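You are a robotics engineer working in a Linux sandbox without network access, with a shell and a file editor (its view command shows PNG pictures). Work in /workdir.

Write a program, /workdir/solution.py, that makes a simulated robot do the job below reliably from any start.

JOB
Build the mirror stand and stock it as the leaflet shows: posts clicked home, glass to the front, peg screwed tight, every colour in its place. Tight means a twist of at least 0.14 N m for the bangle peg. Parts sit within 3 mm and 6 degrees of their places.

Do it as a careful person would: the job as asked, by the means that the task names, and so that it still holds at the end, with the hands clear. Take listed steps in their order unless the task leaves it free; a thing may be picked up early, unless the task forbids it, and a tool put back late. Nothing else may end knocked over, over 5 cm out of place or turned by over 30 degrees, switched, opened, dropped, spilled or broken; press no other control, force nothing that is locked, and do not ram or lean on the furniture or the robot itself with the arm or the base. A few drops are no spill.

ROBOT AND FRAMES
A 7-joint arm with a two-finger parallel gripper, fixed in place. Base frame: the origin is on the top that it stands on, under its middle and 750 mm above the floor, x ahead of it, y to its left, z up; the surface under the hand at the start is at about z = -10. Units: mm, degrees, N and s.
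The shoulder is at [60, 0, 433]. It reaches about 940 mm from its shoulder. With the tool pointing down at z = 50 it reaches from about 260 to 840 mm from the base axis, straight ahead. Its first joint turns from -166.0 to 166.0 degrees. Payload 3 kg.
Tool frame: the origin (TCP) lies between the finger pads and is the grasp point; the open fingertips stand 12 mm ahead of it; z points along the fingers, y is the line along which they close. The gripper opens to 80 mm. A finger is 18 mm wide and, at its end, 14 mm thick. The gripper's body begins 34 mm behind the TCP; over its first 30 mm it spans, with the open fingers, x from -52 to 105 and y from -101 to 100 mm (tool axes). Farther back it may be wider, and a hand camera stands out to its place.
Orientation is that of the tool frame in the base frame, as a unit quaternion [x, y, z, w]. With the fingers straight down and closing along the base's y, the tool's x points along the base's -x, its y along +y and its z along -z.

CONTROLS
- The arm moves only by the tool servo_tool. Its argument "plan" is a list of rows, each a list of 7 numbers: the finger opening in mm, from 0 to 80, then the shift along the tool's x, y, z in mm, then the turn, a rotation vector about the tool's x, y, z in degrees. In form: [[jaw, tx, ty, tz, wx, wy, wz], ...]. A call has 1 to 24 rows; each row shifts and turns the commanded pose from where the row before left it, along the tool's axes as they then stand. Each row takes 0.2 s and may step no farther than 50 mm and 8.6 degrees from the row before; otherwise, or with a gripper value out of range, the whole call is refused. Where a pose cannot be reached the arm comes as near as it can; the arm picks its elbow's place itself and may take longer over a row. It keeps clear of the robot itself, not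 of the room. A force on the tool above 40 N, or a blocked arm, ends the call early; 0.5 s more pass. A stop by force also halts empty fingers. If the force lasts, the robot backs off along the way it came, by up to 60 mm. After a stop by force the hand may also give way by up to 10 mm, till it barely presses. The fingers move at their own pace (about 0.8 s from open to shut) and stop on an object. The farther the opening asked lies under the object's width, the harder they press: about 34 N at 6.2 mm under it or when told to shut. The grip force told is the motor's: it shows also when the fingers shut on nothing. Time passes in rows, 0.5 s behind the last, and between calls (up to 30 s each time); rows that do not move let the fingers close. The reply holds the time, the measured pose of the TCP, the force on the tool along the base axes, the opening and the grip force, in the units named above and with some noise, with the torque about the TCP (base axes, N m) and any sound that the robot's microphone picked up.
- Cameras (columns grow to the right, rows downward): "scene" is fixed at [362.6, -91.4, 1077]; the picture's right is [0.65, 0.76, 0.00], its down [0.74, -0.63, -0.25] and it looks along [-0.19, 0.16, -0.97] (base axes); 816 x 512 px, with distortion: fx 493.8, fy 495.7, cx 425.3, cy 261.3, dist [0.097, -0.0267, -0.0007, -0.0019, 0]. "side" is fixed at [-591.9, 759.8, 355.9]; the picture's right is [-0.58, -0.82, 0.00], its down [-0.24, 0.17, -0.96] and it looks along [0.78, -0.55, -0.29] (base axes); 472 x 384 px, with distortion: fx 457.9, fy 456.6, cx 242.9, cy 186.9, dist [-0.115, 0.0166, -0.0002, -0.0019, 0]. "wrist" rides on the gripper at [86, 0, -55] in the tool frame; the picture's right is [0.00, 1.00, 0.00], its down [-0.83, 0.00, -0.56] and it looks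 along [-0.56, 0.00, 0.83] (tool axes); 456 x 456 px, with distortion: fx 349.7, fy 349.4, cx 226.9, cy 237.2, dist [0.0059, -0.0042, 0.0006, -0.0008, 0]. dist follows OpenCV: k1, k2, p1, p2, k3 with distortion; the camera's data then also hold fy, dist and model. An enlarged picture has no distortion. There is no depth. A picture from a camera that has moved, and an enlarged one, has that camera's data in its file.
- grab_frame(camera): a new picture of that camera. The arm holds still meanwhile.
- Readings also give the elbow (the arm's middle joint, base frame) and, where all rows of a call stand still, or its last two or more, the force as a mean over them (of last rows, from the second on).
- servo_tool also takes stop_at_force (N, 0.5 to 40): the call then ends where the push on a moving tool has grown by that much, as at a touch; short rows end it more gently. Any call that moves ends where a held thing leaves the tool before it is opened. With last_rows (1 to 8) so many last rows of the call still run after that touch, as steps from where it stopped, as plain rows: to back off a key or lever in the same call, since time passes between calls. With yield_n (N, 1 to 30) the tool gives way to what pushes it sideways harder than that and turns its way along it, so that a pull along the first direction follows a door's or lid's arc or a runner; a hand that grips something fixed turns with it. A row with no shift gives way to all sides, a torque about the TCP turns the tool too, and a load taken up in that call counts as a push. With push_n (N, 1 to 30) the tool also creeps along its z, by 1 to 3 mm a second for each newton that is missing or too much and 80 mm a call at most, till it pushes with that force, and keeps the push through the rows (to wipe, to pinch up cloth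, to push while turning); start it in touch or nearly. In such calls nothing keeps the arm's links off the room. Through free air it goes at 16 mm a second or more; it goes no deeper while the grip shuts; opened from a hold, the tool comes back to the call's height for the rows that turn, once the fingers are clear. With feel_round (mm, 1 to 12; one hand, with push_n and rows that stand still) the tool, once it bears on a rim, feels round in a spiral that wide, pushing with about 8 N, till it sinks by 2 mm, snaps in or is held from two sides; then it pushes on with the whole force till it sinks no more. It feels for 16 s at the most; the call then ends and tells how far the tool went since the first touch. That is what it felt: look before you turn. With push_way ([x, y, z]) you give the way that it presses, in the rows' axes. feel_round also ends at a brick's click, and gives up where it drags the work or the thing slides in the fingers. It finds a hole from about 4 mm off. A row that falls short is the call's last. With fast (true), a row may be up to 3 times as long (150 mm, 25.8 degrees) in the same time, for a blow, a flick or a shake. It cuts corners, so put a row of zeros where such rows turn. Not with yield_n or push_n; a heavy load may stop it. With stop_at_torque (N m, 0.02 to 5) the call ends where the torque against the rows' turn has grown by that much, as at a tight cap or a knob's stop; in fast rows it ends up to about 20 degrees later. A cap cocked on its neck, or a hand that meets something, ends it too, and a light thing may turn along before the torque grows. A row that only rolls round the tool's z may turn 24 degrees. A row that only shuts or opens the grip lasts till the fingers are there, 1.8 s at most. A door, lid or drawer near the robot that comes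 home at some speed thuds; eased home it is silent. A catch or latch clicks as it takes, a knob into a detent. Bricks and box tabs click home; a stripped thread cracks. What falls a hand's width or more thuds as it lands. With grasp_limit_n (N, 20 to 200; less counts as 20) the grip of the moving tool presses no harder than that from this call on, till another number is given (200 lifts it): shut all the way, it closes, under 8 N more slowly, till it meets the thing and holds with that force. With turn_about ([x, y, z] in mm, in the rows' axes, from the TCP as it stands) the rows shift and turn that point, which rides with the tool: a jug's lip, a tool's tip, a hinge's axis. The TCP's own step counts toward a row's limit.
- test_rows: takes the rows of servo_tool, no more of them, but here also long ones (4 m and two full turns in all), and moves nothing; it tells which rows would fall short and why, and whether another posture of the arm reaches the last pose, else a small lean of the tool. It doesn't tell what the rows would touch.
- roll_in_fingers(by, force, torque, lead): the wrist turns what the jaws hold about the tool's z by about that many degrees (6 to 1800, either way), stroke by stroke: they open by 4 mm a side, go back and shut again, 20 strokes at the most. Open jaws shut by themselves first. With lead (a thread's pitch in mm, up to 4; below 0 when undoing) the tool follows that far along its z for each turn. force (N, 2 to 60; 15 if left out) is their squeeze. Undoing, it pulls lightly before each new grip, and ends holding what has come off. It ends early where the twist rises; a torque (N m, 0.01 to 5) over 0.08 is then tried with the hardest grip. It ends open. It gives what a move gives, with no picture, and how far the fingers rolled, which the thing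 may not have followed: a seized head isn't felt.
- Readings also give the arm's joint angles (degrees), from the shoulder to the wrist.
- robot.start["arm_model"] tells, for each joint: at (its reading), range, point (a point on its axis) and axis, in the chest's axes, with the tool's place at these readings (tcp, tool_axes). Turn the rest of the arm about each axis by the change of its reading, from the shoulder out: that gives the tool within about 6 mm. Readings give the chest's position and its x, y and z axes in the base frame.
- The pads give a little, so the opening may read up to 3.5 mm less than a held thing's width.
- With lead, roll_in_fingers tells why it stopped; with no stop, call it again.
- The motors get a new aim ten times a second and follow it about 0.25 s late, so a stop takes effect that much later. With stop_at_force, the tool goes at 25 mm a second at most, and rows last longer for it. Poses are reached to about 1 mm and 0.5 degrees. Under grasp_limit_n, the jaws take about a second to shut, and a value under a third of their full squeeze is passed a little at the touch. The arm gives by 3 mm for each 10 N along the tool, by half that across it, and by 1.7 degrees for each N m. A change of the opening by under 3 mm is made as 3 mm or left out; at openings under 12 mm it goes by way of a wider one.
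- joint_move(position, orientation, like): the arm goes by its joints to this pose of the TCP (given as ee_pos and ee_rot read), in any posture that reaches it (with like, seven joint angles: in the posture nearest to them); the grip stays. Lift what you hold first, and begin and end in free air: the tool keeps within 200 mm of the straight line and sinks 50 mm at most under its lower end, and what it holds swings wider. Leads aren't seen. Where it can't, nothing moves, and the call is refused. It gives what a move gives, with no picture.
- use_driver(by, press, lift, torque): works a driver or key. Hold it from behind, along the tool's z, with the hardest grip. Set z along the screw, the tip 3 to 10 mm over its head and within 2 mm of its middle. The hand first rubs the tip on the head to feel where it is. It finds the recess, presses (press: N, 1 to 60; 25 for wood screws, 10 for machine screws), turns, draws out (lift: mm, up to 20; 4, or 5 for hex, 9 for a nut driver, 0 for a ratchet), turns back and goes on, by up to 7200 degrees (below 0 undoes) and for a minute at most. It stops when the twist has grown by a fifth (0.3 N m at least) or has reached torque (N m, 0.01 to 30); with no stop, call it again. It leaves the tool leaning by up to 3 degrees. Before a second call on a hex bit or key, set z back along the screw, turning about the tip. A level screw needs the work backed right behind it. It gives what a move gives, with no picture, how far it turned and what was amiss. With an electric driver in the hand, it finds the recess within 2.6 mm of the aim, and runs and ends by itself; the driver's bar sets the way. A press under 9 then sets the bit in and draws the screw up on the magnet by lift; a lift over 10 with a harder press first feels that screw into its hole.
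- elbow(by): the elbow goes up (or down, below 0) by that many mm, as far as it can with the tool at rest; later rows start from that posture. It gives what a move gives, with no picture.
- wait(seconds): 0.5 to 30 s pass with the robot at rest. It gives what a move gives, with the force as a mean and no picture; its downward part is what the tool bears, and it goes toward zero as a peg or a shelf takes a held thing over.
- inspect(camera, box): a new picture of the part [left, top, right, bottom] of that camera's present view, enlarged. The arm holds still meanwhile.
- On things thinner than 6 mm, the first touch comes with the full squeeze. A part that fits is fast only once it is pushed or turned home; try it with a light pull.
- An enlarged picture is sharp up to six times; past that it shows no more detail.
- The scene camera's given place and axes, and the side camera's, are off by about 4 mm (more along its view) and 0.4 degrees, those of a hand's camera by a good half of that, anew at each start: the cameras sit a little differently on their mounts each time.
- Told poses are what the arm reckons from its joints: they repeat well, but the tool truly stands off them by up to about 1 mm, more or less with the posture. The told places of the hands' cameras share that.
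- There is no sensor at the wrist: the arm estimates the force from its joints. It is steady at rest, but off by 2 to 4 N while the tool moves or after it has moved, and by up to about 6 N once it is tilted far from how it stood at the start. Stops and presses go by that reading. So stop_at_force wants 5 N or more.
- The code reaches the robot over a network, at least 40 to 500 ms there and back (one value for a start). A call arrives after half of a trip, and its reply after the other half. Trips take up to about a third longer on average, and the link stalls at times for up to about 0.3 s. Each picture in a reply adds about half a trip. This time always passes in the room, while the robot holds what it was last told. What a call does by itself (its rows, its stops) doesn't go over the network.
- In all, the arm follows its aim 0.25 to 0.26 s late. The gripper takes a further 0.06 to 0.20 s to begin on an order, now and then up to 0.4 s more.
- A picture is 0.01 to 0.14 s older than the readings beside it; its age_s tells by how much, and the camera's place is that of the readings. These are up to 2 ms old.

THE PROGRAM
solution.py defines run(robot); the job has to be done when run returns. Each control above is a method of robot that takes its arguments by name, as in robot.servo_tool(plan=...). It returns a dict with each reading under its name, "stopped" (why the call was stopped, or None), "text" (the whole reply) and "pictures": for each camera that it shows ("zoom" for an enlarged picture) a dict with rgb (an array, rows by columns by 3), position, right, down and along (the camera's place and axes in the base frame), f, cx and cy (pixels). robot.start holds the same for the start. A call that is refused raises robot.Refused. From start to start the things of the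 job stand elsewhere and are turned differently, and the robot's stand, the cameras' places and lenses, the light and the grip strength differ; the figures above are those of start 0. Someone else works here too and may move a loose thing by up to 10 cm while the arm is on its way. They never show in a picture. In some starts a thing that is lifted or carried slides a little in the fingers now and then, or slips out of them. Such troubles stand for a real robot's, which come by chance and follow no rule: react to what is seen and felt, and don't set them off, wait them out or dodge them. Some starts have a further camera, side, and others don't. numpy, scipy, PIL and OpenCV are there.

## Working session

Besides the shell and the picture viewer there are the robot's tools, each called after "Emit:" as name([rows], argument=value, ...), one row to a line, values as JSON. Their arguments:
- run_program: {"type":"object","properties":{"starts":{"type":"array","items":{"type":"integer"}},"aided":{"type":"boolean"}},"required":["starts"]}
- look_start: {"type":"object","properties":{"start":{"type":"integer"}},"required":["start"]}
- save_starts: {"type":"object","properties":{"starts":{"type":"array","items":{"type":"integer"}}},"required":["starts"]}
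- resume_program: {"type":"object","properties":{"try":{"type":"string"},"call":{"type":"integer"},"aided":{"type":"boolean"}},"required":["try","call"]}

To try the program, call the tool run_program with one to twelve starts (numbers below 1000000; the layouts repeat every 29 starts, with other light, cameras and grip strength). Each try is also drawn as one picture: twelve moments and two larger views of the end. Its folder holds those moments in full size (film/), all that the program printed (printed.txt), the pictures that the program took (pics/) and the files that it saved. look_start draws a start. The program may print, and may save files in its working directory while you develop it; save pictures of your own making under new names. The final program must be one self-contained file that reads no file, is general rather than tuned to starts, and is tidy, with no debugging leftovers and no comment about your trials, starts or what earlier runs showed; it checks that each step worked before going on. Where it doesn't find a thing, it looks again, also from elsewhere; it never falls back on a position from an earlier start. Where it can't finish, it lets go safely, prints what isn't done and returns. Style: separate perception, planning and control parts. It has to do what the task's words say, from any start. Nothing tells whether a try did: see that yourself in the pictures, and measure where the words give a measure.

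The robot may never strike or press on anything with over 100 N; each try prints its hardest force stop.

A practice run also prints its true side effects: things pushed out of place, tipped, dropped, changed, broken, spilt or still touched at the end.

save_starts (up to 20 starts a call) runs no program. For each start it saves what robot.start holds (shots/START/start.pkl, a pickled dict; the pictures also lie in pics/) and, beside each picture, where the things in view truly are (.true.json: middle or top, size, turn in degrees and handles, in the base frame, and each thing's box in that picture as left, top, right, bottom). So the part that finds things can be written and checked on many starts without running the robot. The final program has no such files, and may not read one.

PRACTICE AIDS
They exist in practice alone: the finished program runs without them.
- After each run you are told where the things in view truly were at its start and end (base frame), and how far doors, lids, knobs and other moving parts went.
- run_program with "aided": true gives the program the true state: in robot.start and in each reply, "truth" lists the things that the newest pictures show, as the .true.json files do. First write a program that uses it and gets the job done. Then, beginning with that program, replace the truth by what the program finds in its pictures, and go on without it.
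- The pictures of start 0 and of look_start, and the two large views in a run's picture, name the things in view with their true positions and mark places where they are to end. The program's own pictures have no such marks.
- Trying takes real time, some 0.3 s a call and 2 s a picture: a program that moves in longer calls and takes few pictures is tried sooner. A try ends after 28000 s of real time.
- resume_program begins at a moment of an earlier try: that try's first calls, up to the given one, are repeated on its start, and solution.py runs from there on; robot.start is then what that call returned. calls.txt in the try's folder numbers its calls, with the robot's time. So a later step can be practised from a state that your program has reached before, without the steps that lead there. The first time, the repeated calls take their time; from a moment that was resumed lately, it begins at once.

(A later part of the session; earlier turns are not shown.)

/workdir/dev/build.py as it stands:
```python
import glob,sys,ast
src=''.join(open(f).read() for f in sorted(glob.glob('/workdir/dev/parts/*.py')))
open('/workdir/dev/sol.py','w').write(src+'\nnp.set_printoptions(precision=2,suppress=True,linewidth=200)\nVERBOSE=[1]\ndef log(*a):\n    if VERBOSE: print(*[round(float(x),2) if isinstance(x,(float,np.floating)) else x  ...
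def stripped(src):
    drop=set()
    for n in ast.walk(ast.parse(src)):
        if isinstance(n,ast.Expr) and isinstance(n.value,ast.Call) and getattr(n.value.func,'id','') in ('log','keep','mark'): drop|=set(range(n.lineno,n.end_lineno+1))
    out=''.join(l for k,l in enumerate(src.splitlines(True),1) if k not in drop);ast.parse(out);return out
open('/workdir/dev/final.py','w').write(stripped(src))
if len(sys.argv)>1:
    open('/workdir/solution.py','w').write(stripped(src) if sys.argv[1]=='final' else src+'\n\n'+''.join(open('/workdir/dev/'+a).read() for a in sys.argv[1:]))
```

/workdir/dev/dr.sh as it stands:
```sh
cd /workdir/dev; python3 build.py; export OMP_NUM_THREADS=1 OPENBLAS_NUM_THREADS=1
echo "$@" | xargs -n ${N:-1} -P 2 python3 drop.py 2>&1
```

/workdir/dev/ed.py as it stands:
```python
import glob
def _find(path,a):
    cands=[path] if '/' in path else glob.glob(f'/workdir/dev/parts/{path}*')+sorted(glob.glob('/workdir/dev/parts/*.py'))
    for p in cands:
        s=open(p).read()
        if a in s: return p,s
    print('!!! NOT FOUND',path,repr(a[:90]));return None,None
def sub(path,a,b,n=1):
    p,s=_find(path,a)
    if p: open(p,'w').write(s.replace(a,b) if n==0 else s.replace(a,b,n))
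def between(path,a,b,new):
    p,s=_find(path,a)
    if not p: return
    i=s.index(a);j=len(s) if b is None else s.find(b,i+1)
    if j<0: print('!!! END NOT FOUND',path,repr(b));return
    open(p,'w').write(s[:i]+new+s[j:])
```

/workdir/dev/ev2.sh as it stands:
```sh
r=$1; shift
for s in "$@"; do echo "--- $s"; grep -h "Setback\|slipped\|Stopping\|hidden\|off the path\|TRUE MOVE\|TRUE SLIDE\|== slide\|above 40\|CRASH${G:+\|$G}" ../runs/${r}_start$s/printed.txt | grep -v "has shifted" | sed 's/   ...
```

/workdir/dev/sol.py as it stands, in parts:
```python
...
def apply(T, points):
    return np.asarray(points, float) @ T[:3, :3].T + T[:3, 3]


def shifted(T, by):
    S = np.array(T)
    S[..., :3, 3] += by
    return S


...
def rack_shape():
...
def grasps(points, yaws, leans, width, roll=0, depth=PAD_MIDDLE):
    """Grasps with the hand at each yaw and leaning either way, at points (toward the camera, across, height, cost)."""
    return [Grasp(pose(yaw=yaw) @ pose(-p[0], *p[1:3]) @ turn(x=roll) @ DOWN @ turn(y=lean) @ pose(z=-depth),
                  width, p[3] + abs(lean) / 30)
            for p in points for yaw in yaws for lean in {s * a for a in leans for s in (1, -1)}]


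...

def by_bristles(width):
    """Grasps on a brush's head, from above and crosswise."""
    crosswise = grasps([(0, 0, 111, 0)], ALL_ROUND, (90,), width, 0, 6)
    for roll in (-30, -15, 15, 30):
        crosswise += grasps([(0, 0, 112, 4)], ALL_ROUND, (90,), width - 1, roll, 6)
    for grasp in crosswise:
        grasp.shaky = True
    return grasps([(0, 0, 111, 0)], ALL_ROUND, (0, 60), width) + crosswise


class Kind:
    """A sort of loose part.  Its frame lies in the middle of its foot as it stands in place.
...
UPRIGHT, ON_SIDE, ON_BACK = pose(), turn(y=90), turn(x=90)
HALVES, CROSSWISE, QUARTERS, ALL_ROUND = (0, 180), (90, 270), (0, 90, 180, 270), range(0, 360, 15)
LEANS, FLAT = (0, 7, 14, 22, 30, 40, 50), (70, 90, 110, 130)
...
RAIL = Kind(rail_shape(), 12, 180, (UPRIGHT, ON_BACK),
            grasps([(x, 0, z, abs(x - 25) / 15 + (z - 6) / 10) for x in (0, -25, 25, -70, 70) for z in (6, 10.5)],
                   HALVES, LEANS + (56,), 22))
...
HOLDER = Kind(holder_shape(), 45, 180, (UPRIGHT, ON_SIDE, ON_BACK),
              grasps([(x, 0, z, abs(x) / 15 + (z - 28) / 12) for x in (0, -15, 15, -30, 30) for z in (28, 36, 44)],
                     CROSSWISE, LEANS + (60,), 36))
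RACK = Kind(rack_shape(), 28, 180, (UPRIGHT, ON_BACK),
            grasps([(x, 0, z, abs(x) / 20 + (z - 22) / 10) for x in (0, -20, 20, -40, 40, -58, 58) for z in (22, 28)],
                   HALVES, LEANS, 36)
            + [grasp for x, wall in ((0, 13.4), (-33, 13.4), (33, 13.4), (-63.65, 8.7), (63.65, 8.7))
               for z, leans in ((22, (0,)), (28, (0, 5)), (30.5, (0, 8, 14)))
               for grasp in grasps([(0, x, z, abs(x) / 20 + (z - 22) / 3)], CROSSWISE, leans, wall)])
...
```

View /workdir/runs/061_start314/film.png

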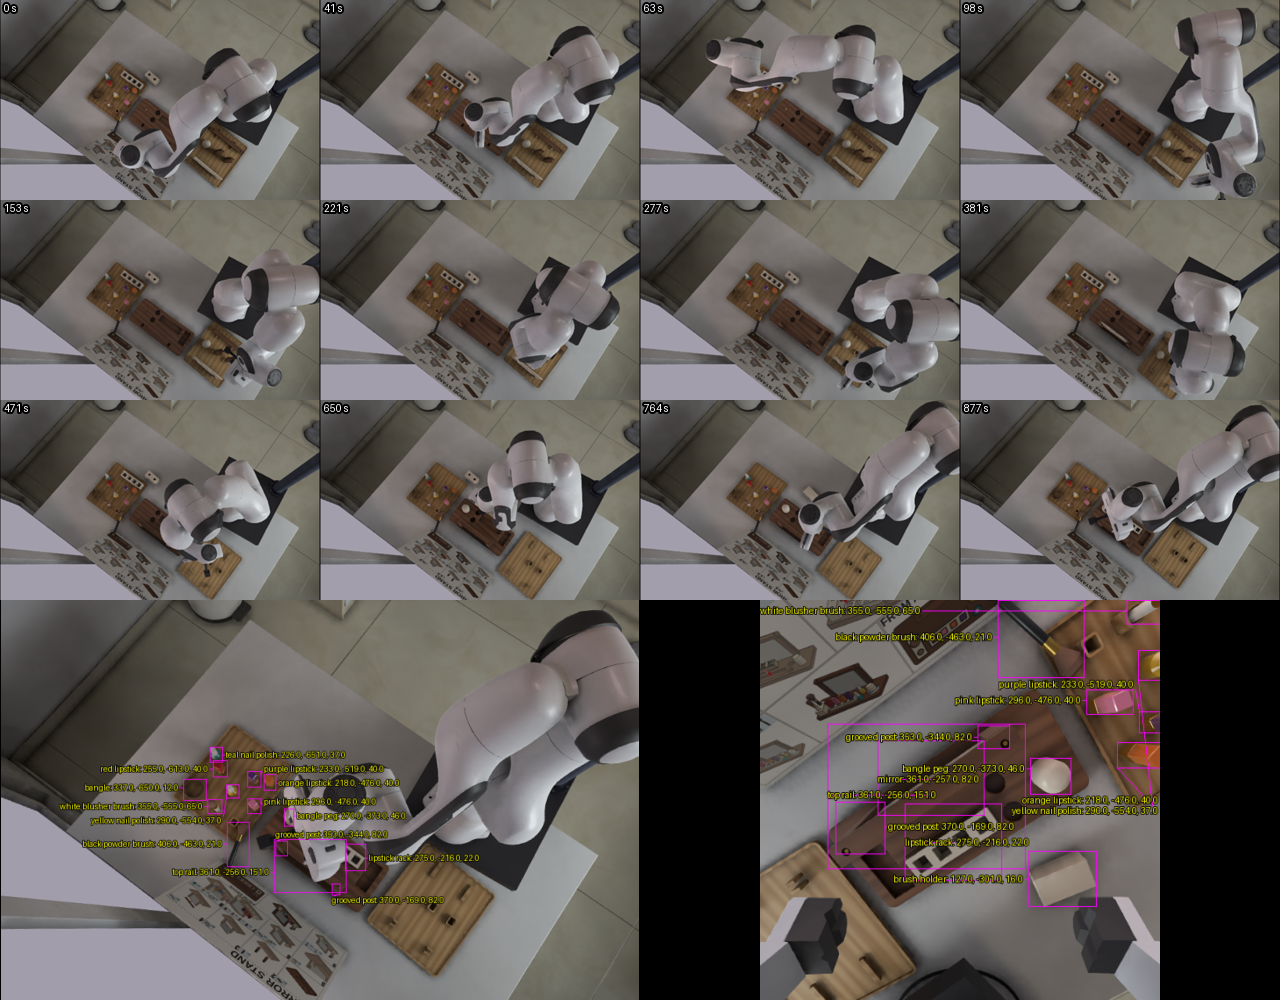

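```bash
cd /workdir/runs && python3 - <<'EOF'
import glob,re,collections
seen={};
for p in sorted(glob.glob('0*/printed.txt')):
    run,s=p[:3],p.split('start')[1].split('/')[0]
    if int(run)<30: continue
    t=open(p).read()
    n=len(open(p.replace('printed','calls')).readlines())
    if s in seen and n<400: continue
    seen[s]=(run,re.findall(r'The (.*) has slipped',t),'built and stocked' in t,n,(re.findall(r'Stopping: (.*)',t) or [''])[0])
print(len(seen),sum(bool(v[1]) for v in seen.values()))
c=collections.Counter(x for v in seen.values() for x in v[1]);print(c)
for s,v in seen.items():
    if not v[2]: print(s,v)
EOF
cat /workdir/dev/parts/52_plan2.py
```

```text
105 21
Counter({'orange lipstick': 5, 'bangle peg': 4, 'lipstick rack': 3, 'black powder brush': 2, 'teal nail polish': 2, 'brush holder': 2, 'pink lipstick': 2, 'red lipstick': 1, 'mirror': 1, 'second post': 1, 'top rail': 1, 'white blusher brush': 1, 'purple lipstick': 1, 'bangle': 1, 'first post': 1, 'yellow nail polish': 1})
12 ('030', [], False, 364, '')
125 ('047', ['red lipstick'], False, 522, 'there is no way to move the red lipstick')
154 ('054', ['second post'], False, 413, 'a step does not work out')
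202 ('054', [], False, 519, 'there is no way to move the red lipstick')
205 ('058', [], False, 510, '')
314 ('061', ['brush holder'], False, 438, 'there is no way to move the brush holder')


HOVER = 18.0  # height over a seat's entry at which a part is clear of it
BACK = 60.0  # the hand comes and goes this far in a straight line
DETOUR = 5.0  # the cost of setting a part down on its way


class Station:
    """A grasp on a part at some place: the tool's pose, posture and opening, and where the empty hand is clear."""

    def __init__(self, grasp, tool, height, opening, way, q, cost):
        self.grasp, self.tool, self.height, self.opening, self.q, self.cost = grasp, tool, height, opening, q, cost
        self.clear = shifted(tool, way * BACK)


def swept_clearance(moving, poses, by, fixed, enough=3.0):
    stops = np.concatenate([shifted(poses, by * t) for t in (0.12, 0.3, 0.52, 0.76, 1)])
    return box_clearance(moving, stops, fixed, enough).reshape(5, -1).min(0)


def finger_room(tools, width, seat, taking, own, others, fixtures):
    """For each tool pose the best height over the seat and finger opening, with a cost."""
    best = np.tile([np.inf, 0, 0], (len(tools), 1))
    spares = (9, 6, 4, 2.8) if taking else (5, 2.8)
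    openings = [min(80, max(14, width + 2 * spare)) for spare in spares]
    fit = [box_clearance(finger_boxes(opening), tools, own, 2.0) > 0.2 for opening in openings]
    for height in np.unique(np.append(np.arange(0, seat.sink, 2.0), seat.sink)):
        at = shifted(tools, UP * height)
        palm = np.zeros(len(at))
        hopeful = best[:, 0] > height / 12 + 0.15
        palm[hopeful] = box_clearance(PALM, at[hopeful], others, 12.0)
        for spare, opening, fits in zip(spares, openings, fit):
            cost = 1.5 * ramp(palm, 12, 2) ** 2 + height / 12 + (6 / spare ** 2 if taking else 0.3 / spare)
            k = np.flatnonzero((palm > 2) & fits & (cost < best[:, 0]))
            fingers = finger_boxes(opening, width)
            gap, fixed = (box_clearance(fingers, at[k], boxes, 5.0) for boxes in (others, fixtures))
            cost = cost[k] + 0.8 * ramp(gap, 4, 0.5) ** 2 + ramp(fixed - gap, 0, 3)
            better = (gap > 0.5) & (cost < best[k, 0])
            best[k[better]] = np.column_stack([cost[better], np.tile((height, opening), (better.sum(), 1))])
    return best.T


def free_ways(tools, hand, own, others):
    """For each tool pose a direction in which the hand gets clear; NaN where there is none."""
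    ways = np.full((len(tools), 3), np.nan)
    for up in (0, 1, 100, -0.3):
        k = np.flatnonzero(np.isnan(ways[:, 0]))
        way = unit(up * UP - tools[k, :3, 2])
        free = ((swept_clearance(hand, tools[k], way * BACK, others) > 0.5)
                & (swept_clearance(hand, tools[k], way * BACK, own) > -0.5))
        ways[k[free]] = way[free]
    return ways


def stations(world, part, seat, options, taking):
    """The grasps with which a part can be taken from a seat, or let go there."""
    obstacles = world.obstacles(part)
    others = (obstacles + STAND).within(seat.T[:3, 3], 400)
    own = part.kind.shape.boxes.at(seat.T)
    found = []
    if swept_clearance(own, [pose()], UP * (seat.entry + HOVER), STAND)[0] < 2:
        return found
    if part.T is None:  # it is in the hand, so the fingers are known to fit it
        own = own.grown(-1.9)
    for width in {g.width for g in options}:
        group = np.array([g for g in options if g.width == width])
        tools = np.array([seat.T @ g.T for g in group])
        k = (tools[:, 2, 2] < 0.15) & (abs(tools[:, 2, 1]) < 0.4)
        group, tools = group[k], tools[k]
        costs, heights, openings = finger_room(tools, width, seat, taking, own, others, world.fixtures() + STAND)
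        for opening in np.unique(openings[np.isfinite(costs)]):
            k = np.flatnonzero(np.isfinite(costs) & (openings == opening))
            at, rise = shifted(tools[k], UP * heights[k, None]), UP * (seat.entry + HOVER - heights[k, None])
            ways = free_ways(at, PALM + finger_boxes(opening), own, others)
            free = ~np.isnan(ways[:, 0]) & (swept_clearance(PALM + finger_boxes(width), at, rise, others) > 0.5)
            if free.any():
                k, at, rise, ways = k[free], at[free], rise[free], ways[free]
                q, extra = postures_through(at, (ways * BACK, rise), obstacles)
                extra += costs[k] + 3 * abs(at[:, 2, 1])
                extra += [g.cost / 2 + world.mistrust(T) for g, T in zip(group[k], at)]
                if taking:
                    eyes = shifted(at, ways * BACK) @ CAMERA[:, 3]
                    extra += [3 * ramp(part.kind.shape.hidden(seat.T, eye[:3], others), 0.45, 0.8) for eye in eyes]
                elif seat.entry:
                    extra += [3 * DETOUR * g.shaky for g in group[k]]
                found += [Station(*row) for row in zip(group[k], at, heights[k], openings[k], ways, q, extra)
                          if np.isfinite(row[-1])]
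    return found


def postures_through(tools, shifts, obstacles):
    """Postures at the tool poses from which the arm can also go by each of the shifts, and their costs."""
    ends = [tools] + [shifted(tools, by) for by in shifts]
    best, cost = np.full((len(tools), 7), np.nan), np.full(len(tools), np.inf)
    k = np.arange(len(tools))
    for lead in ends:
        seed, least = postures(lead[k], obstacles)
        k, seed, least = k[np.isfinite(least)], seed[np.isfinite(least)], least[np.isfinite(least)]
        if len(k):
            qs = [solve_joints(end[k], seed) for end in ends]
            costs = [np.where(arm_clearance(q, obstacles) > 5, posture_cost(q), np.inf) for q in qs]
            trial = np.max([least] + costs, 0)
            better = trial < cost[k]
            best[k[better]], cost[k[better]] = qs[0][better], trial[better]
            k = k[trial > least + 1]
        if not len(k):
            break
    return best, cost


def cheapest_pair(takes, gives):
    cheapest = {s.grasp.family: s for s in sorted(gives, key=lambda s: -s.cost)}
    pairs = [(a.cost + cheapest[a.grasp.family].cost, a, cheapest[a.grasp.family])
             for a in takes if a.grasp.family in cheapest]
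    return min(pairs, key=first, default=(np.inf, None, None))


def related(kind, found):
    families = {s.grasp.family for s in found}
    return [g for g in kind.grasps if g.family in families]


def present_seat(world, part, T):
    """The seat that a part at T has to be lifted out of; it cannot lie lower than what bears it."""
    depth, points = world.depth_in_seat(part, T), apply(T, part.kind.shape.edges.points)
    sunk = 0.0 if depth else np.clip((world.floor(points) - points[:, 2]).max(), 0, 2.5)
    return Seat(raised(T, sunk), depth or part.kind.stand * (T[2, 2] > 0.9))


def free_places(world, part, attitudes, near):
    """Seats on the table, tray or board where a part has room, handiest first."""
    places = [world.parts_tray @ pose(x, y) for x in (-70, 0, 70) for y in (-48, 0, 48)]
    places += [world.board @ pose(x, y, -BOARD_THICKNESS) for x in range(-550, 551, 100) for y in (-125, -215, -305)]
    places += [world.board @ pose(x, y) for x, y in ((-50, 12), (10, 12), (135, 20), (-140, 48), (0, 30))]
    places = np.array([T @ A for T in places for A in attitudes])
    room = box_clearance(part.kind.shape.boxes, shifted(places, 12 * UP), world.obstacles(part) + STAND)
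    level = box_clearance(part.kind.shape.boxes.grown(1.0), shifted(places, 3.5 * UP), world.fixtures())
    places = sorted(places[(room > 9) & (level > 0) & world.over_table(places[:, :3, 3])],
                    key=lambda T: abs(norm(T[:2, 3] - SHOULDER[:2]) - 430) + 0.3 * apart(T, near)[0])
    return [Seat(T, 0.0, 1.0) for T in places]


def resting_places(world, part, near):
    """Seats where a part can be stood upright in order to take it anew."""
    if part.kind.stand:
        taken = np.array([p.T[:3, 3] for p in world.parts.values() if p is not part and p.T is not None])
        empty = [T for T in world.stands(part) if norm(taken - T[:3, 3]).min() > 15]
        return [Seat(T, part.kind.stand, part.kind.stand - 18) for T in empty]
    return free_places(world, part, [pose(yaw=a) for a in ((0,) if part.kind.round else (0, 45, 90, 135))], near)[:12]


def plan_transfer(world, part, T, seat, gives):
    """How to take a part at T, and where to let go: at its seat, or first upright at a resting place."""
    kind = part.kind
    takes = stations(world, part, present_seat(world, part, T), kind.grasps, True)
    best = (*cheapest_pair(takes, gives), seat)
    if takes and gives:
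        least = DETOUR + min(s.cost for s in takes) + min(s.cost for s in gives)
        for rest in resting_places(world, part, T) if best[0] > least + 1.5 else ():
            cost, take, give = cheapest_pair(takes, stations(world, part, rest, related(kind, takes), False))
            if cost + DETOUR < best[0]:
                cost += DETOUR + cheapest_pair(stations(world, part, rest, related(kind, gives), True), gives)[0]
                best = min(best, (cost, take, give, rest), key=first)
            if best[0] < least + 2.5:
                break
    return best, takes


def roll_range(tool, q, obstacles):
    """How far the hand is free to roll back and forth about its axis."""
    hand, limits = PALM + finger_boxes(56), []
    for angles in np.outer((-1, 1), np.arange(0, 121, 5.0)):
        free = box_clearance(hand, [tool @ pose(yaw=a) for a in angles], obstacles + STAND, 8.0) > 6
        free &= (q[6] + angles > JOINT_RANGE[6, 0] + 5) & (q[6] + angles < JOINT_RANGE[6, 1] - 5)
        limits.append(angles[max(np.cumprod(free).sum() - 1, 0)])
    return limits


def giving_stations(world, part, seat, options):
    """The stations at a seat; at a thread the hand has to stand along it and have room for its strokes."""
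    if not seat.threaded:
        return stations(world, part, seat, options, False)
    found = stations(world, part, seat, [g for g in options if g.lean < 3 and norm(g.T[:2, 3]) < 3], False)
    obstacles = world.obstacles(part).within(seat.T[:3, 3], 300)
    for station in found:
        station.cost += 100 / max(np.ptp(roll_range(station.tool, station.q, obstacles)), 1)
    return found


def plan_release(world, part, grasp, seat):
    """The best station at which a part can be let go as it is held, or None."""
    options = [Grasp(pose(yaw=a) @ grasp.T, grasp.width) for a in part.kind.turns]
    return min(giving_stations(world, part, seat, options), key=lambda station: station.cost, default=None)


def plan_move(world, part):
    """The next move that brings a part toward its seat: (cost, station to take, station to give, seat)."""
    seat = world.seat(part)
    gives = giving_stations(world, part, seat, part.kind.grasps)
    best, takes = plan_transfer(world, part, part.T, seat, gives)
    if takes and gives and best[0] > 3 * DETOUR and part.T[2, 2] < 0.5:
        lying = shifted(part.T, -part.middle)
        lying = raised(lying, -part.kind.shape.edges.at(lying).points[:, 2].min())
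        for rest in free_places(world, part, [pose(yaw=a) @ lying for a in range(0, 360, 60)], part.T)[:18]:
            cost, take, give = cheapest_pair(takes, stations(world, part, rest, related(part.kind, takes), False))
            if cost + DETOUR < best[0]:
                cost += DETOUR + plan_transfer(world, part, rest.T, seat, gives)[0][0]
                if cost < best[0]:
                    return cost, take, give, rest
    return best


ROOMY = 18.0  # the gap kept on the way from place to place
ABOVE_LOOSE_THINGS = 140.0  # and the height over the table


def joint_line(a, b, step=3.0):
    return np.linspace(a, b, 2 + int(abs(b - a).max() / step))


def exits(q, each_gap):
    """Paths that lead from a posture up into free air, each with a cost; the plainest ones come first."""
    tool = arm_frames(q)[0, 7]
    out = unit((tool[:3, 3] - SHOULDER) * (1, 1, 0))
    side, back = np.cross(UP, out), -tool[:3, 2]
    least = np.minimum(4.0, each_gap(q) - 0.7)
    lengths = np.append([7, 14], np.arange(25.0, 330, 20))
    ways = [UP, UP + back, UP + 0.4 * out, UP - out, UP + side, UP - side, back, UP + out, UP - 3 * out,
            UP + 3 * side, UP - 3 * side, UP + 3 * out]
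    for n, (lean, way) in enumerate(itertools.product((0, 0.15, -0.15), ways)):
        tools = np.array([turn(*side * lean * d) @ tool for d in lengths])
        tools[:, :3, 3] = tool[:3, 3] + unit(way) * lengths[:, None]
        path = np.vstack([q, solve_joints(tools, q)])
        gaps = each_gap(path)
        reached = np.cumprod((gaps > least).all(0) & (abs(np.diff(path, axis=0, prepend=q[None])).max(1) < 30))
        gap = gaps.min(0)
        found = [(lengths[k - 1] + 10 * n, path[:k + 1])
                 for k in (4, 6, 8, 11, 14, 18) if reached[k] and gap[k] > ROOMY]
        if n == 0 and gap[0] > ROOMY:
            found.insert(0, (0.0, path[:1]))
        for cost, path in found[::-2]:
            heading = yaw_of(shifted(arm_frames(path[-1])[0, 7], -SHOULDER), 3)
            high = np.array([np.clip(heading, -150, 110), -12, 0, 128, 0, 64, path[-1, 6]])
            onward = joint_line(path[-1], high)
            if each_gap(onward).min() > ROOMY:
                found.append((cost + 400, np.vstack([path, onward])))
        yield found


def wander(ups, downs, gaps):
    """Lets two sets of paths grow toward random postures till two of them join; None if they do not."""
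    random, sides = np.random.default_rng(0), (ups, downs)
    ends = np.array([ups[0][0], downs[0][0]])
    least = min(10, gaps(ups[-1][-1])[0] - 0.7, gaps(downs[-1][-1])[0] - 0.7)

    def grow(paths, toward):
        path = min(paths, key=lambda path: norm(path[-1] - toward))
        line = joint_line(path[-1], toward, 1.5)
        free = np.cumprod(gaps(line) > least).sum()
        paths.append(np.vstack([path, line if free == len(line) else line[:2 * free // 3]]))
        return free == len(line)

    for n in range(300):
        between = random.uniform(*np.sort(ends, 0)) - (0, 25, 0, 15, 0, -20, 0)
        grow(sides[n % 2], np.clip(between + random.normal(0, 25, 7), *(JOINT_RANGE + (8, -8)).T))
        if grow(sides[1 - n % 2], sides[n % 2][-1][-1]):
            return np.vstack([ups[-1], downs[-1][::-1]])
    return None


def shortened(path, passable):
    """A path with its longest stretch that can be gone straight made so."""
    marks = np.linspace(0, len(path) - 1, 14).astype(int)
    for a, b in sorted(itertools.combinations(marks, 2), key=lambda pair: pair[0] - pair[1]):
        line = joint_line(path[a], path[b])
        if passable(line):
            return np.vstack([path[:a], line, path[b + 1:]])
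    return path


SAG = 17.0  # so far a thing may slide down in the fingers
OUTS, RISES = np.arange(-4, 8) * 22.0, np.arange(13) * 20.0  # how far a load may be led off its plain way
PLAIN = (4, 0)  # where in those it is on that way


def carrying_lattice(start, goal, upright, lean):
    """Tool poses round the way between two postures, by stage, shift outward and rise; they may lean as they rise."""
    tools = arm_frames(joint_line(start, goal))[:, 7]
    A, B, D = tools[0], tools[-1], tools[-1] @ inv(tools[0])
    spin = sum(rotvec(b @ inv(a))[2] for a, b in zip(tools, tools[1:]))
    spin += wrap(np.degrees(np.arctan2(D[1, 0] - D[0, 1], D[0, 0] + D[1, 1])) - spin)
    headings = np.unwrap([yaw_of(shifted(T, -SHOULDER), 3) for T in tools], period=360)[[0, -1]]
    ends = [(heading, norm((T[:3, 3] - SHOULDER)[:2]), T[2, 3], t) for heading, T, t in zip(headings, (A, B), (0, 1))]
    stages = np.linspace(*ends, 3 + int(max(np.ptp(headings) / 3.5, abs(goal - start).max() / 9, apart(A, B)[0] / 25)))
    lattice = np.zeros((len(stages), len(OUTS), len(RISES), 4, 4))
    for poses, (heading, radius, z, t) in zip(lattice, stages):
        frame = pose(*SHOULDER[:2], z, heading)
        if upright:
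            attitude = pose(yaw=t * spin) @ blend(A, pose(yaw=-spin) @ B, t)
        else:
            attitude = arm_frames(start + t * (goal - start))[0, 7]
        poses[:] = [turn(*frame[:3, 1] * lean * rise) @ attitude for rise in RISES]
        poses[..., :3, 3] = apply(frame, [[(radius + out, 0, rise) for rise in RISES] for out in OUTS])
    return lattice


def lattice_risks(world, lattice, seeds, hand, load):
    """The postures at a lattice's poses, and the risk of a way through each: it grows with the height of a fall."""
    fixed, haunts = world.obstacles(), world.haunts()
    sagged = load + load.at(pose(*-SAG * lattice[-1][PLAIN][2, :3]))
    q, gap, risk = np.zeros((*lattice.shape[:3], 7)), *np.zeros((2, *lattice.shape[:3]))
    for k, seed in enumerate(seeds):
        tools = lattice[k].reshape(-1, 4, 4)
        joints, places = solve_joints(tools, seed), tools[:, :3] @ (*load.corners().mean(0), 1)
        near = fixed.within(places.mean(0), 480)
        gaps = np.minimum(box_clearance(hand + sagged, tools, near + STAND + TRUNK), arm_clearance(joints, near))
        behind = apply(inv(world.board), places)[:, 1] > 45
        remote = behind | ~world.over_table(places) | STAND.hide(places, -1e5 * UP)
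        q[k].flat, gap[k].flat = joints, gaps
        risk[k].flat = ((places[:, 2] - world.table) / 100 * (1 + 0.5 * remote) + 3 * ramp(gaps, 28, 10) ** 2
                        + 3 * (box_clearance(hand + load, tools, haunts) < 12)
                        + np.minimum(posture_cost(joints), 9) / 6)
    least, stage = np.full(gap.shape, 13.0), np.arange(len(q))[:, None, None]
    for end in (0, len(q) - 1):  # next to the ends it may be as tight as it is there
        aside = norm(lattice[..., :2, 3] - lattice[end][PLAIN][:2, 3]) + 10 * abs(stage - end)
        least = np.minimum(least, min(4, gap[end][PLAIN] - 0.7) + aside / 6)
    return q, np.where(gap > least, risk, np.inf)


def safest_way(q, places, risk, free):
    """The joint path of least risk through a lattice whose every link is free, or None."""
    index, links = np.arange(risk.size).reshape(risk.shape), []
    beyond = np.pad(index, 1, constant_values=-1)
    q, places, risk = q.reshape(-1, 7), places.reshape(-1, 3), risk.ravel()
    for shift in itertools.product((0, -1), (-1, 0, 1), (-1, 0, 1)):
        a, b = index.ravel(), np.roll(beyond, shift, (0, 1, 2))[1:-1, 1:-1, 1:-1].ravel()
        k = (b >= 0) & (a != b) & np.isfinite(risk[a] + risk[b]) & (abs(q[a] - q[b]).max(1) < 20)
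        a, b = a[k], b[k]
        links.append((np.hypot(norm(places[a] - places[b]), norm(q[a] - q[b])) * (risk[a] + risk[b]), a, b))
    costs, a, b = map(np.concatenate, zip(*links))
    graph = sparse.csr_matrix((costs, (a, b)), (risk.size,) * 2)
    for _ in range(12):
        before, way = dijkstra(graph, indices=index[0][PLAIN], return_predecessors=True)[1], [index[-1][PLAIN]]
        while before[way[0]] >= 0:
            way.insert(0, before[way[0]])
        lines = {link: joint_line(*q[list(link)], 1.5) for link in zip(way, way[1:])}
        barred = [link for link, line in lines.items() if not free(line)]
        if not barred:
            return np.vstack([q[way[0]]] + [line[1:] for line in lines.values()]) if lines else None
        for link in barred:
            graph[link] = np.inf
    return None


def plan_carry(world, start, goal, hand, load):
    """Joint angles that carry a load low, over the open table and, if it can be, upright; None if there are none."""
    fixed = world.obstacles() + STAND + TRUNK

    def gap(path):
        return box_clearance(hand + load, arm_frames(path)[:, 7], fixed).min()

    least = min(3, gap(np.array([start, goal])) - 1)
    for upright, lean in ((True, 0), (True, 0.15), (False, 0), (False, 0.15), (True, -0.15), (False, -0.15)):
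        lattice = carrying_lattice(start, goal, upright, lean)
        q, risk = lattice_risks(world, lattice, np.linspace(start, goal, len(lattice)), hand, load)
        path = safest_way(q, lattice[..., :3, 3], risk, lambda line: gap(line) > least)
        if path is not None:
            log('carry', upright, lean)
            return path
    return None


def plan_path(world, start, goal, hand, load):
    """Joint angles from one posture to another that keep the arm, the hand and its load clear of everything."""
    obstacles = world.obstacles()
    corners = (hand + load).corners()

    def each_gap(path):
        tools = arm_frames(np.nan_to_num(path))[:, 7]
        pairs = itertools.product((hand, load), (obstacles, STAND + TRUNK))
        gaps = [box_clearance(moving, tools, fixed) for moving, fixed in pairs]
        return np.array(gaps + [arm_clearance(path, obstacles)])

    def gaps(path):
        return each_gap(path).min(0)

    def short_and_free(path):
        A, B = arm_frames(path[[0, -1]])[:, 7]
        return (len(path) < 8 and norm(apply(A, corners) - apply(B, corners)).max() < 40
                and gaps(path).min() > min(10, *gaps(path[[0, -1]]) - 1))

    def passable(path):
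        if short_and_free(path):
            return True
        tools = arm_frames(path)[:, 7]
        lowest = (tools[:, 2, :3] @ corners.T + tools[:, 2, 3:]).min()
        return lowest > world.table + ABOVE_LOOSE_THINGS and gaps(path[::4]).min() > ROOMY and gaps(path).min() > ROOMY

    if len(load.T) and not short_and_free(joint_line(start, goal)):
        path = plan_carry(world, start, goal, hand, load)
        if path is not None:
            return path
    if passable(joint_line(start, goal)):
        return joint_line(start, goal)
    ups, downs = [], []
    for new_ups, new_downs in zip(exits(start, each_gap), exits(goal, each_gap)):
        pairs = [*itertools.product(new_ups, downs + new_downs), *itertools.product(ups, new_downs)]
        for (_, up), (_, down) in sorted(pairs, key=lambda pair: pair[0][0] + pair[1][0]):
            across = joint_line(up[-1], down[-1])
            if passable(across):
                return np.vstack([up, across, down[::-1]])
        ups, downs = ups + new_ups, downs + new_downs
    path = wander([path for _, path in ups] or [start[None]], [path for _, path in downs] or [goal[None]], gaps)
    log('wander', path is not None)
    return None if path is None else shortened(path, passable)


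def comes_through(world, q, tools, planned):
    """Whether the arm, led by its tool alone, stays clear and ends in a posture about as good as the planned one."""
    path = [q]
    for tool in tools:
        path.append(solve_joints(tool[None], path[-1])[0])
    gaps = arm_clearance(np.array(path), world.obstacles())
    return gaps.min() > min(3, gaps[0] - 1) and posture_cost(path[-1]) < posture_cost(planned) + 1.2


def legs(world, path, load):
    """Splits a path into short swings by the joints and stretches where it is too tight for those."""
    tools = arm_frames(path)[:, 7]
    roomy = box_clearance(load, tools, world.obstacles() + STAND + TRUNK) > ROOMY

    def swings(a, b):
        share = np.append(0, np.cumsum(norm(np.diff(path[a:b + 1], axis=0))))[:, None]
        straight = arm_frames(path[a] + share / max(share[-1, 0], 1e-9) * (path[b] - path[a]))[:, 7]
        stray = abs((straight - tools[a:b + 1]) * (100, 100, 100, 1)).max()
        return roomy[a:b + 1].all() and stray < 6 and abs(path[b] - path[a]).max() < 42

    a = 0
    while a < len(path) - 1:
        b, swing = a + 1, swings(a, a + 1)
        while b < len(path) - 1 and (swings(a, b + 1) if swing else not swings(b, b + 1)):
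            b += 1
        yield path[a:b + 1], swing
        a = b


def plan_view(world, now, points, distance, earlier=(), slant=20.0, load=Boxes(), ignore=()):
    """A posture from which the wrist camera sees the points, unlike the earlier camera poses."""
    target = points.mean(0)
    obstacles = world.obstacles()
    options = [(tilt, d, pose(*target, yaw) @ DOWN @ turn(y=34 - tilt) @ CAMERA @ pose(z=-d))
               for yaw in range(0, 360, 20) for tilt in (-15, 0, 15, 30, 42) for d in distance * np.array([1, 1.3])]
    cameras = np.array([C for _, _, C in options])
    cameras[:, :3, 3] = target - cameras[:, :3, 2] * np.array([d for _, d, _ in options])[:, None]
    tools = cameras @ inv(CAMERA)
    q, cost = postures(tools, obstacles, 25.0)
    cost[box_clearance(PALM + finger_boxes(80) + load, tools, obstacles + STAND, 40.0) < 35] = np.inf
    cost += [abs(tilt - slant) / 25 + 3 * (d / distance - 1) for tilt, d, _ in options]
    blinds = world.obstacles(*ignore).grown(-1.0) + STAND + TRUNK
    for k in np.flatnonzero(np.isfinite(cost)):
        cost[k] += 5 * blinds.hide(points, cameras[k, :3, 3]).mean()
        cost[k] += abs(q[k] - now).max() / 150 + world.mistrust(tools[k])
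        cost[k] += sum(3 * ramp(norm(rotvec(inv(C) @ cameras[k])), 80, 0)
                       + 2 * ramp(angle_between(C[:3, 2], cameras[k, :3, 2]), 30, 0) for C in earlier)
    return q[cost.argmin()] if np.isfinite(cost.min()) else None
```

```bash
cd /workdir/dev && cat drop.py; cat x5.py; echo ------; cat x6.py; cat rv.py; N=10 bash ev2.sh 054 202; ls ../runs | grep "_start202\|_start125"
```

```text
from plant import *
VERBOSE.clear()
import signal
def late(*a): raise TimeoutError
signal.signal(signal.SIGALRM,late)
ORDER=[n for st in STEPS for n in st]
def play(W,names,most=9):
    out=[]
    for _ in range(most+len(names)):
        parts=[W.parts[n] for n in names if not W.parts[n].placed]
        if not parts: return True,out
        t0=time.time();pl=plan_step(W,parts);dt=time.time()-t0;dt=f'({dt:.0f}s)' if dt>15 else ''
        if pl is None: return False,out+[dt]
        if isinstance(pl,Slide):
            W.slide(pl.T,pl.motion());out.append(f"{'tray' if pl.T is W.parts_tray or pl.T is W.stock_tray else type(pl).__name__}{norm(pl.by):.0f}{'t'*int(pl.curve!=0)}"+dt)
        else:
            a,b,seat,p=pl;p.T=b.tool@inv(a.grasp.T);p.T=raised(p.T,-b.height);p.placed=seat.final
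            if not seat.final: out.append(('up' if p.T[2,2]>.9 else 'lay')+':'+p.name[:3]+p.name.split()[-1][:2]+dt)
            elif a.cost+b.cost>8: out.append(f'{p.name[:3]}{a.cost+b.cost:.0f}/l{a.grasp.lean:.0f}'+dt)
    return False,out
def scenario(name,seed):
    r=np.random.default_rng(seed);s=int(r.integers(40));W=world_of(s)
    sl=plan_board_slide(W)
    if sl: W.slide(sl.T,sl.motion())
    for n in ORDER[:ORDER.index(name)]: W.parts[n].T,W.parts[n].placed=W.seat(W.parts[n]).T,True
    p=W.parts[name];c=p.middle;k=p.kind
    for i in range(2000):
        A=k.attitudes[r.integers(len(k.attitudes))] if k is POST else k.attitudes[0] if k in (RAIL,RACK,HOLDER) else k.attitudes[-1]
        T=pose(yaw=r.uniform(0,360))@A;xy=c+r.normal(0,45,3)
        T=shifted(T,(xy-apply(T,k.middle))*(1,1,0));T=raised(T,W.floor(xy[None])[0])
        if box_clearance(k.shape.boxes,raised(T,2),W.obstacles(p)+STAND)[0]>0: break
    p.T=T
    return s,W,p
if __name__=='__main__':
  for a in sys.argv[1:]:
    if ':' in a and '.' in a.split(':')[0]:
        W=list(kept(a.split(':')[0],'mark'))[-1]['world'];ok,out=play(W,next(st for st in STEPS if any(not W.parts[n].placed for n in st)));print(a,'ok' if ok else 'FAIL',*out,flush=True);continue
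    if ':' not in a:
        W=next(kept(a,'mark'))['world'] if '.' in a else world_of(a);sl=None if '.' in a else plan_board_slide(W);o=[]
        if sl: W.slide(sl.T,sl.motion(.85))
        for st in STEPS:
            ok,out=play(W,st);o+=out
            if not ok:
                o.append('FAIL:'+st[0])
                for n in st: W.parts[n].T,W.parts[n].placed=W.seat(W.parts[n]).T,True
        print(a,*o,flush=True);continue
    n,lo,hi=a.split(':');name=[x for x in ORDER if n in x][0];o=[]
    for seed in range(int(lo),int(hi)):
        s,W,p=scenario(name,seed)
        signal.alarm(120)
        try: ok,out=play(W,next(st for st in STEPS if name in st))
        except TimeoutError: ok,out=False,['slow']
        o.append(f"{seed}{'' if ok else ' FAIL'} "+' '.join(out))
    print(name,' | '.join(o),flush=True)
def _mr(self):
    f,w=self.fitter,self.world;p=w.parts['mirror'];self.arm.jaw=0
    g=min(p.kind.grasps,key=lambda g:norm(np.divide(apart(raised(p.T@g.T,p.kind.stand+HOVER),self.arm.tool),(1,1))))
    log('grasp',g.T[:3,3],apart(raised(p.T@g.T,p.kind.stand+HOVER),self.arm.tool))
    f.hold(p,g);f.origin,p.T,p.taken=present_seat(w,p,p.T),None,True
    Job.make_room=lambda s:True
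    slid=f.look_at_held(5)[0]
    if slid: f.arm.nudge(slid*UP,step=10)
    if CFG['variant']=='back' and slid>12: raise Moved('slid')
    seat=w.seat(p);f.put(plan_release(w,p,f.grasp,seat),seat)
    return True
Job.make_room=_mr
STEPS=STEPS[:2]
Job.put_trays_back=lambda s:(_ for _ in ()).throw(KeyboardInterrupt)
------
def _mr(self):
    p=self.world.parts[CFG['lost']];p.T,p.taken,p.last_place=None,True,self.arm.tool[:3,3];self.arm.jaw=14
    return True
Job.make_room=_mr
STEPS=STEPS[:CFG['steps']]
Job.put_trays_back=lambda s:(_ for _ in ()).throw(KeyboardInterrupt)
from vis import *
def run_views(run,lo,hi):
    m=list(kept(run,'mark'))[0];cal=Calibration();cal.__dict__=m['mount']
    pics=sorted(glob.glob(rdir(run)+'/pics/*zoom.png'),key=lambda p:int(p.split('/')[-1].split('_')[0]))
    out=[];q=None;w=80;i=0;casts=[]
    for n,c,k,r in calls(run):
        if 'joint angles' in r: q=np.array(r['joint angles']);w=r['grip_width']
        if c!='inspect': continue
        if k['camera']=='wrist' and lo<=n<=hi:
            v=View(load_pic(pics[i]),q);cal.place(v);v.blinds=finger_boxes(w).grown(.5).at(v.tool)+STAND+TRUNK;v.n=n;out.append(v)
        i+=1
    cast=np.median([v.white[1:] for v in next(kept(run,'calibration'))['views']],0)
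    for v in out: v.cast=cast
    return out
if __name__=='__main__':
    ims=[];lab=[]
    for run,lo,hi in (('54.205',385,412),('54.154',96,112)):
        for v in run_views(run,lo,hi): ims.append(draw(v,[],.55));lab.append(str(v.n))
    mont(ims,5,'/tmp/a.png',1,lab)
--- 202
Setback: the red lipstick is not in its place
Setback: there is no way to move the red lipstick
Setback: there is no way to move the red lipstick
Stopping: there is no way to move the red lipstick
047_start125
048_start125
048_start202
054_start202
```

```bash
cd /workdir/dev && cat parts/54_slide.py
```

```text
TIPTOE, PLAY = 2.5, 6.0  # pushing fingertips stay this high over the floor, and start this far from the thing
SLIDE_LENGTHS = (21, 30, 45, 65, 85, 105, 130, 160)


class Slide:
    """A level shift of the thing at a pose by the fingers; pushed at a point off its middle, it trails and turns."""

    def __init__(self, T, by, at=np.zeros(3), aside=0.0, length=1.0):
        self.T, self.by, self.at = T, by, at
        self.curve = -aside / (aside ** 2 + length ** 2 / 12)
        self.opening = 0.0 if aside or length < 150 else 40.0
        self.station, self.play = None, np.zeros(3)  # where the hand starts, and how far it goes before it pushes

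    def motion(self, share=1.0):
        angle = np.degrees(np.arctan(np.sinh(share * norm(self.by) * self.curve)))
        return pose(*self.at + share * self.by, angle) @ pose(*-self.at)


def tiptoes(point, opening, yaws, way=np.zeros(3)):
    """The tool poses at which the fingertips are as low as a point, and over it or, going along a way, up to it."""
    tools = []
    for grasp in grasps([(0, 0, 0, 0)], yaws, (0, 10, 20, 27, 37, 47), opening):
        corners = finger_boxes(opening).at(grasp.T).corners()
        lowest = corners[:, 2].min()
        corners = corners[corners[:, 2] < lowest + (21 if way.any() else 0.01)]
        lead = corners[corners @ way > (corners @ way).max() - 0.5].mean(0)
        tools.append(shifted(grasp.T, point - (*lead[:2], lowest)))
    return np.array(tools)


def plan_reach(world, tools, opening, by=np.zeros(3), fixed=Boxes()):
    """The best station at one of the tool poses from which the hand can go on past fixed boxes, or None."""
    obstacles, hand = world.obstacles(), PALM + finger_boxes(opening)
    near, fixed = ((boxes + STAND).within(tools[0, :3, 3], 500) for boxes in (obstacles, fixed))
    palm = np.minimum(box_clearance(PALM, tools, near, 15.0), swept_clearance(PALM, tools, by, fixed, 15.0))
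    k = np.flatnonzero(palm > 5)
    k = k[np.minimum(box_clearance(hand, tools[k], near), swept_clearance(hand, tools[k], by, fixed)) > 1.9]
    ways = free_ways(tools[k], hand, Boxes(), near + fixed.at(pose(*-by)))
    k, ways = k[~np.isnan(ways[:, 0])], ways[~np.isnan(ways[:, 0])]
    if not len(k):
        return None
    q, cost = postures_through(tools[k], (ways * BACK, by, by + ways * BACK), obstacles)
    cost += 1.5 * ramp(palm[k], 15, 3) ** 2 + 2 * norm(tools[k, :2, 2]) + [world.mistrust(T) for T in tools[k]]
    best = cost.argmin()
    return Station(None, tools[k[best]], 0.0, opening, ways[best], q[best], cost[best]) if cost[best] < np.inf else None


def plan_press(world, point):
    """The best station at which the shut fingers are just over a point, or None."""
    return plan_reach(world, tiptoes(point + TIPTOE * UP, 0.0, ALL_ROUND), 0.0)


def sort_out(world, T):
    """The boxes that go along when the thing at a pose slides, and those that stay."""
    boxes = world.obstacles()
    with world.supposing(T, pose(0.01)):
        moves = abs(world.obstacles().T - boxes.T).max((1, 2)) > 1e-3
    return boxes[moves], boxes[~moves]


def slides_freely(world, slide):
    moving, fixed = sort_out(world, slide.T)
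    gaps = box_clearance(moving, [raised(slide.motion(t), 2.5) for t in np.linspace(0, 1.1, 9)], fixed + STAND, 3.0)
    return gaps.min() > min(1, gaps[0] - 0.3)


def plan_hand(world, slide):
    """Finds a slide its station and tells whether there is one: a tray is gripped by a stand, all else is pushed."""
    fixed, way = sort_out(world, slide.T)[1], unit(slide.by)
    handles = (world.parts_tray, POST_STANDS, 30, 16), (world.stock_tray, BRUSH_STANDS.values(), 22, 24)
    for tray, stands, width, z in handles:
        if slide.T is tray:
            tools = [tray @ pose(*xy) @ g.T for xy in stands for g in grasps([(0, 0, z, 0)], QUARTERS, LEANS, width)]
            slide.station = plan_reach(world, np.array(tools), width + 12.0, slide.by, fixed)
            return slide.station is not None
    for yaws in (HALVES,) if slide.opening else (QUARTERS, ALL_ROUND):
        tools = tiptoes(slide.at - PLAY * way, slide.opening, yaw_of(pose(*way), 3) + np.array(yaws), way)
        slide.station, slide.play = plan_reach(world, tools, slide.opening, slide.by + PLAY * way, fixed), PLAY * way
        if slide.station is not None:
            return True
    return False


def plan_board_slide(world):
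    """How to push the board back a little by the rack's pocket, if it is too near the robot for the hand; else None."""
    board = world.board
    if norm((board[:3, 3] - SHOULDER)[:2]) < 315 and apart(board, world.room)[0] < 5:
        for length, x in ((37, 0), (28, 0), (37, -78), (18, 0)):
            at = apply(board, (x - 5, RACK_POCKET[1] + 18, TIPTOE - POCKET_DEPTH))
            slide = Slide(board, length * board[:3, 1], at, -x, 2 * norm(np.array(BOARD_HALF)))
            if slides_freely(world, slide) and plan_hand(world, slide):
                return slide
    return None


def tray_slides(tray, length):
    return [Slide(tray, length * pose(yaw=a)[:3, 0]) for a in range(0, 360, 20)]


def part_slides(world, part, length):
    """Pushes near the ends of a low part's long sides and, but for brushes, at their middle."""
    corners = part.kind.shape.boxes.at(part.T).corners() - part.middle
    axis = part.T[:3, 2 if part.T[2, 2] < 0.5 else 0]
    for yaw in QUARTERS if np.ptp(corners[:, 2]) < 50 else ():
        way, across = pose(yaw=yaw + yaw_of(pose(*axis), 3))[:3, :2].T
        half = np.ptp(corners @ across) / 2
        for aside in (half - 20, 20 - half) * int(half > 55) + (0,) * (not part.kind.round or part.kind.height < 100):
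            near = corners[corners @ across * aside >= 0.5 * aside ** 2]
            at = part.middle + (near @ way).min() * way + aside * across
            at[2] = world.floor(at[None] - 14 * way)[0] + TIPTOE
            slides = [Slide(part.T, length * way, at, aside, 2 * half * lever) for lever in (1, 0.7, 0.1)]
            yield next((slide for slide in slides if slides_freely(world, slide)), slides[0])


def freeing_slides(world, part, gives, trays):
    """Slides of a part or a tray after which the hand can take the part; short ones come first."""
    def cost_after(slide, share=1.0):
        with world.supposing(slide.T, slide.motion(share)):
            if slide.T is part.T and not world.over_table([part.middle])[0]:
                return np.inf
            (cost, *_), takes = plan_transfer(world, part, part.T, None, gives)
            return min([cost] + [5 * DETOUR + take.cost for take in takes if part.T[2, 2] < 0.5])

    for length in SLIDE_LENGTHS:
        slides = sum((tray_slides(tray, length) for tray in trays), list(part_slides(world, part, length)))
        options = [(cost_after(slide), slide) for slide in slides if slides_freely(world, slide)]
        for cost, slide in sorted(options, key=first):
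            if cost < np.inf and cost_after(slide, max(0.6, 1 - 12 / length)) < np.inf and plan_hand(world, slide):
                yield slide


def plan_freeing(world, part):
    """The next slide that helps the hand to get at a part; a tray may have to make way first.  None if none does."""
    gives = giving_stations(world, part, world.seat(part), part.kind.grasps)
    tray = min(world.parts_tray, world.stock_tray, key=lambda T: apart(T, part.T)[0])
    if not gives or any(T is part.T for T in world.riders(tray)):
        return next(freeing_slides(world, part, gives, [tray]), None) if gives else None
    with world.without([tray]):
        hinders = plan_transfer(world, part, part.T, None, gives)[0][0] < np.inf
        wishes = list(itertools.islice(freeing_slides(world, part, gives, []), 6))
    for slide in freeing_slides(world, part, gives, [tray] * int(hinders)):
        return slide
    for length in SLIDE_LENGTHS:
        for slide in tray_slides(tray, length):
            with world.supposing(tray, slide.motion(1 - 8 / length)):
                helps = (any(slides_freely(world, wish) for wish in wishes)
                         and any(freeing_slides(world, part, gives, [])))
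            if helps and slides_freely(world, slide) and plan_hand(world, slide):
                return slide
    return None


def plan_aside(world, part, away_from):
    """How to take a part and lay it down well away from a point: (take, give, seat, part), or None."""
    kind = part.kind
    takes = stations(world, part, present_seat(world, part, part.T), kind.grasps, True)
    yaws = (0,) if kind.round and not kind.stand else range(0, 360, 60)
    rests = free_places(world, part, [pose(yaw=a) @ kind.attitudes[0] for a in yaws], part.T) if takes else []
    rests = [rest for rest in rests
             if norm(apply(rest.T, kind.middle) - away_from) > 190 and rest.T[2, 3] < world.table + 20]
    for rest in rests[:18]:
        cost, take, give = cheapest_pair(takes, stations(world, part, rest, related(kind, takes), False))
        if cost < 3 * DETOUR:
            return take, give, rest, part
    return None


def plan_clearing(world, part, helps):
    """A move that takes a loose neighbour of a part out of the way, if that helps; else None."""
    points = part.kind.shape.boxes.at(part.T).corners()
    gaps = {other: other.kind.shape.boxes.at(other.T).distance(points).min()
            for other in world.parts.values() if other is not part and not other.placed and other.kind.attitudes}
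    near = [other for other in sorted(gaps, key=gaps.get) if gaps[other] < 125]
    with world.without([other.T for other in near]):
        if not near or not helps():
            return None
    for other in near[::-1]:
        with world.without([kept.T for kept in near if kept is not other]):
            if helps():
                near.remove(other)
    return next(filter(None, (plan_aside(world, other, part.middle) for other in near)), None)


def plan_step(world, parts):
    """What to do next for a step's open parts: a move (take, give, seat, part), a slide, or None.

    The first part that is easy to move goes first, else the least hard; if none can be moved, room is made.
    """
    plans = []
    for part in parts:
        plans.append((*plan_move(world, part), part))
        if plans[-1][0] < DETOUR + 1:
            break
    cost, *move = min(plans, key=first)
    ways = (lambda part: plan_clearing(world, part, lambda: plan_move(world, part)[0] < np.inf),
            lambda part: plan_freeing(world, part),
            lambda part: plan_clearing(world, part, lambda: plan_freeing(world, part)))
    return move if cost < np.inf else next(filter(None, (way(part) for way in ways for part in parts)), None)
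```

```bash
cd /workdir/dev && python3 - <<'EOF'
from ed import *
sub('20','''def by_bristles(width):''','''def by_top_and_foot(places, yaws, height):
    """Grasps along a block that lies on its side, by which it can be stood on its end."""
    points = [(side * x, 0, height / 2, 3 + x / 20) for x in places for side in (-1, 1)]
    return sum((grasps(points, yaws, (30, 45, 60), height, roll) for roll in (-90, 90)), [])


def by_bristles(width):''')
sub('20','''                     CROSSWISE, LEANS + (60,), 36))''','''                     CROSSWISE, LEANS + (60,), 36) + by_top_and_foot((12, 24), CROSSWISE, 45))''')
sub('20','''RACK = Kind(rack_shape(), 28, 180, (UPRIGHT, ON_BACK),''','''RACK = Kind(rack_shape(), 28, 180, (UPRIGHT, ON_BACK, ON_SIDE),''')
sub('20','''                   HALVES, LEANS, 36)
''','''                   HALVES, LEANS, 36) + by_top_and_foot((38, 58), HALVES, 28)
''')
sub('52','''        lying = shifted(part.T, -part.middle)
''','''        lying = part.kind.attitudes[-1] if part.kind in (RACK, HOLDER) else part.T  # a block is righted by its end
        lying = shifted(lying, -apply(lying, part.kind.middle))
''')
s=open('drop.py').read()
s=s.replace("k.attitudes[0] if k in (RAIL,RACK,HOLDER)","k.attitudes[int(os.environ.get('ATT',0))] if k in (RAIL,RACK,HOLDER)").replace("import signal","import signal,os")
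open('drop.py','w').write(s)
EOF
time ATT=1 bash dr.sh holder:0:8 rack:0:8
```

```text
brush holder 0 lay:bruho up:bruho | 1 up:pinli up:purli lay:bruho | 2 lay:bruho | 3 lay:bruho | 4 Slide21 Slide21 lay:bruho up:bruho | 5 Slide85 lay:bruho | 6 lay:bruho | 7 lay:bruho
lipstick rack 0 lay:lipra up:lipra | 1 lay:lipra up:lipra | 2 lay:lipra lip8/l40 | 3 up:pinli lay:lipra lip9/l40 | 4 Slide21 lay:lipra | 5 lay:lipra up:lipra | 6 up:orali up:teapo lay:lipra up:lipra | 7 lay:lipra up:lipra
real	1m6.686s
user	1m51.819s
sys	0m1.112s
```

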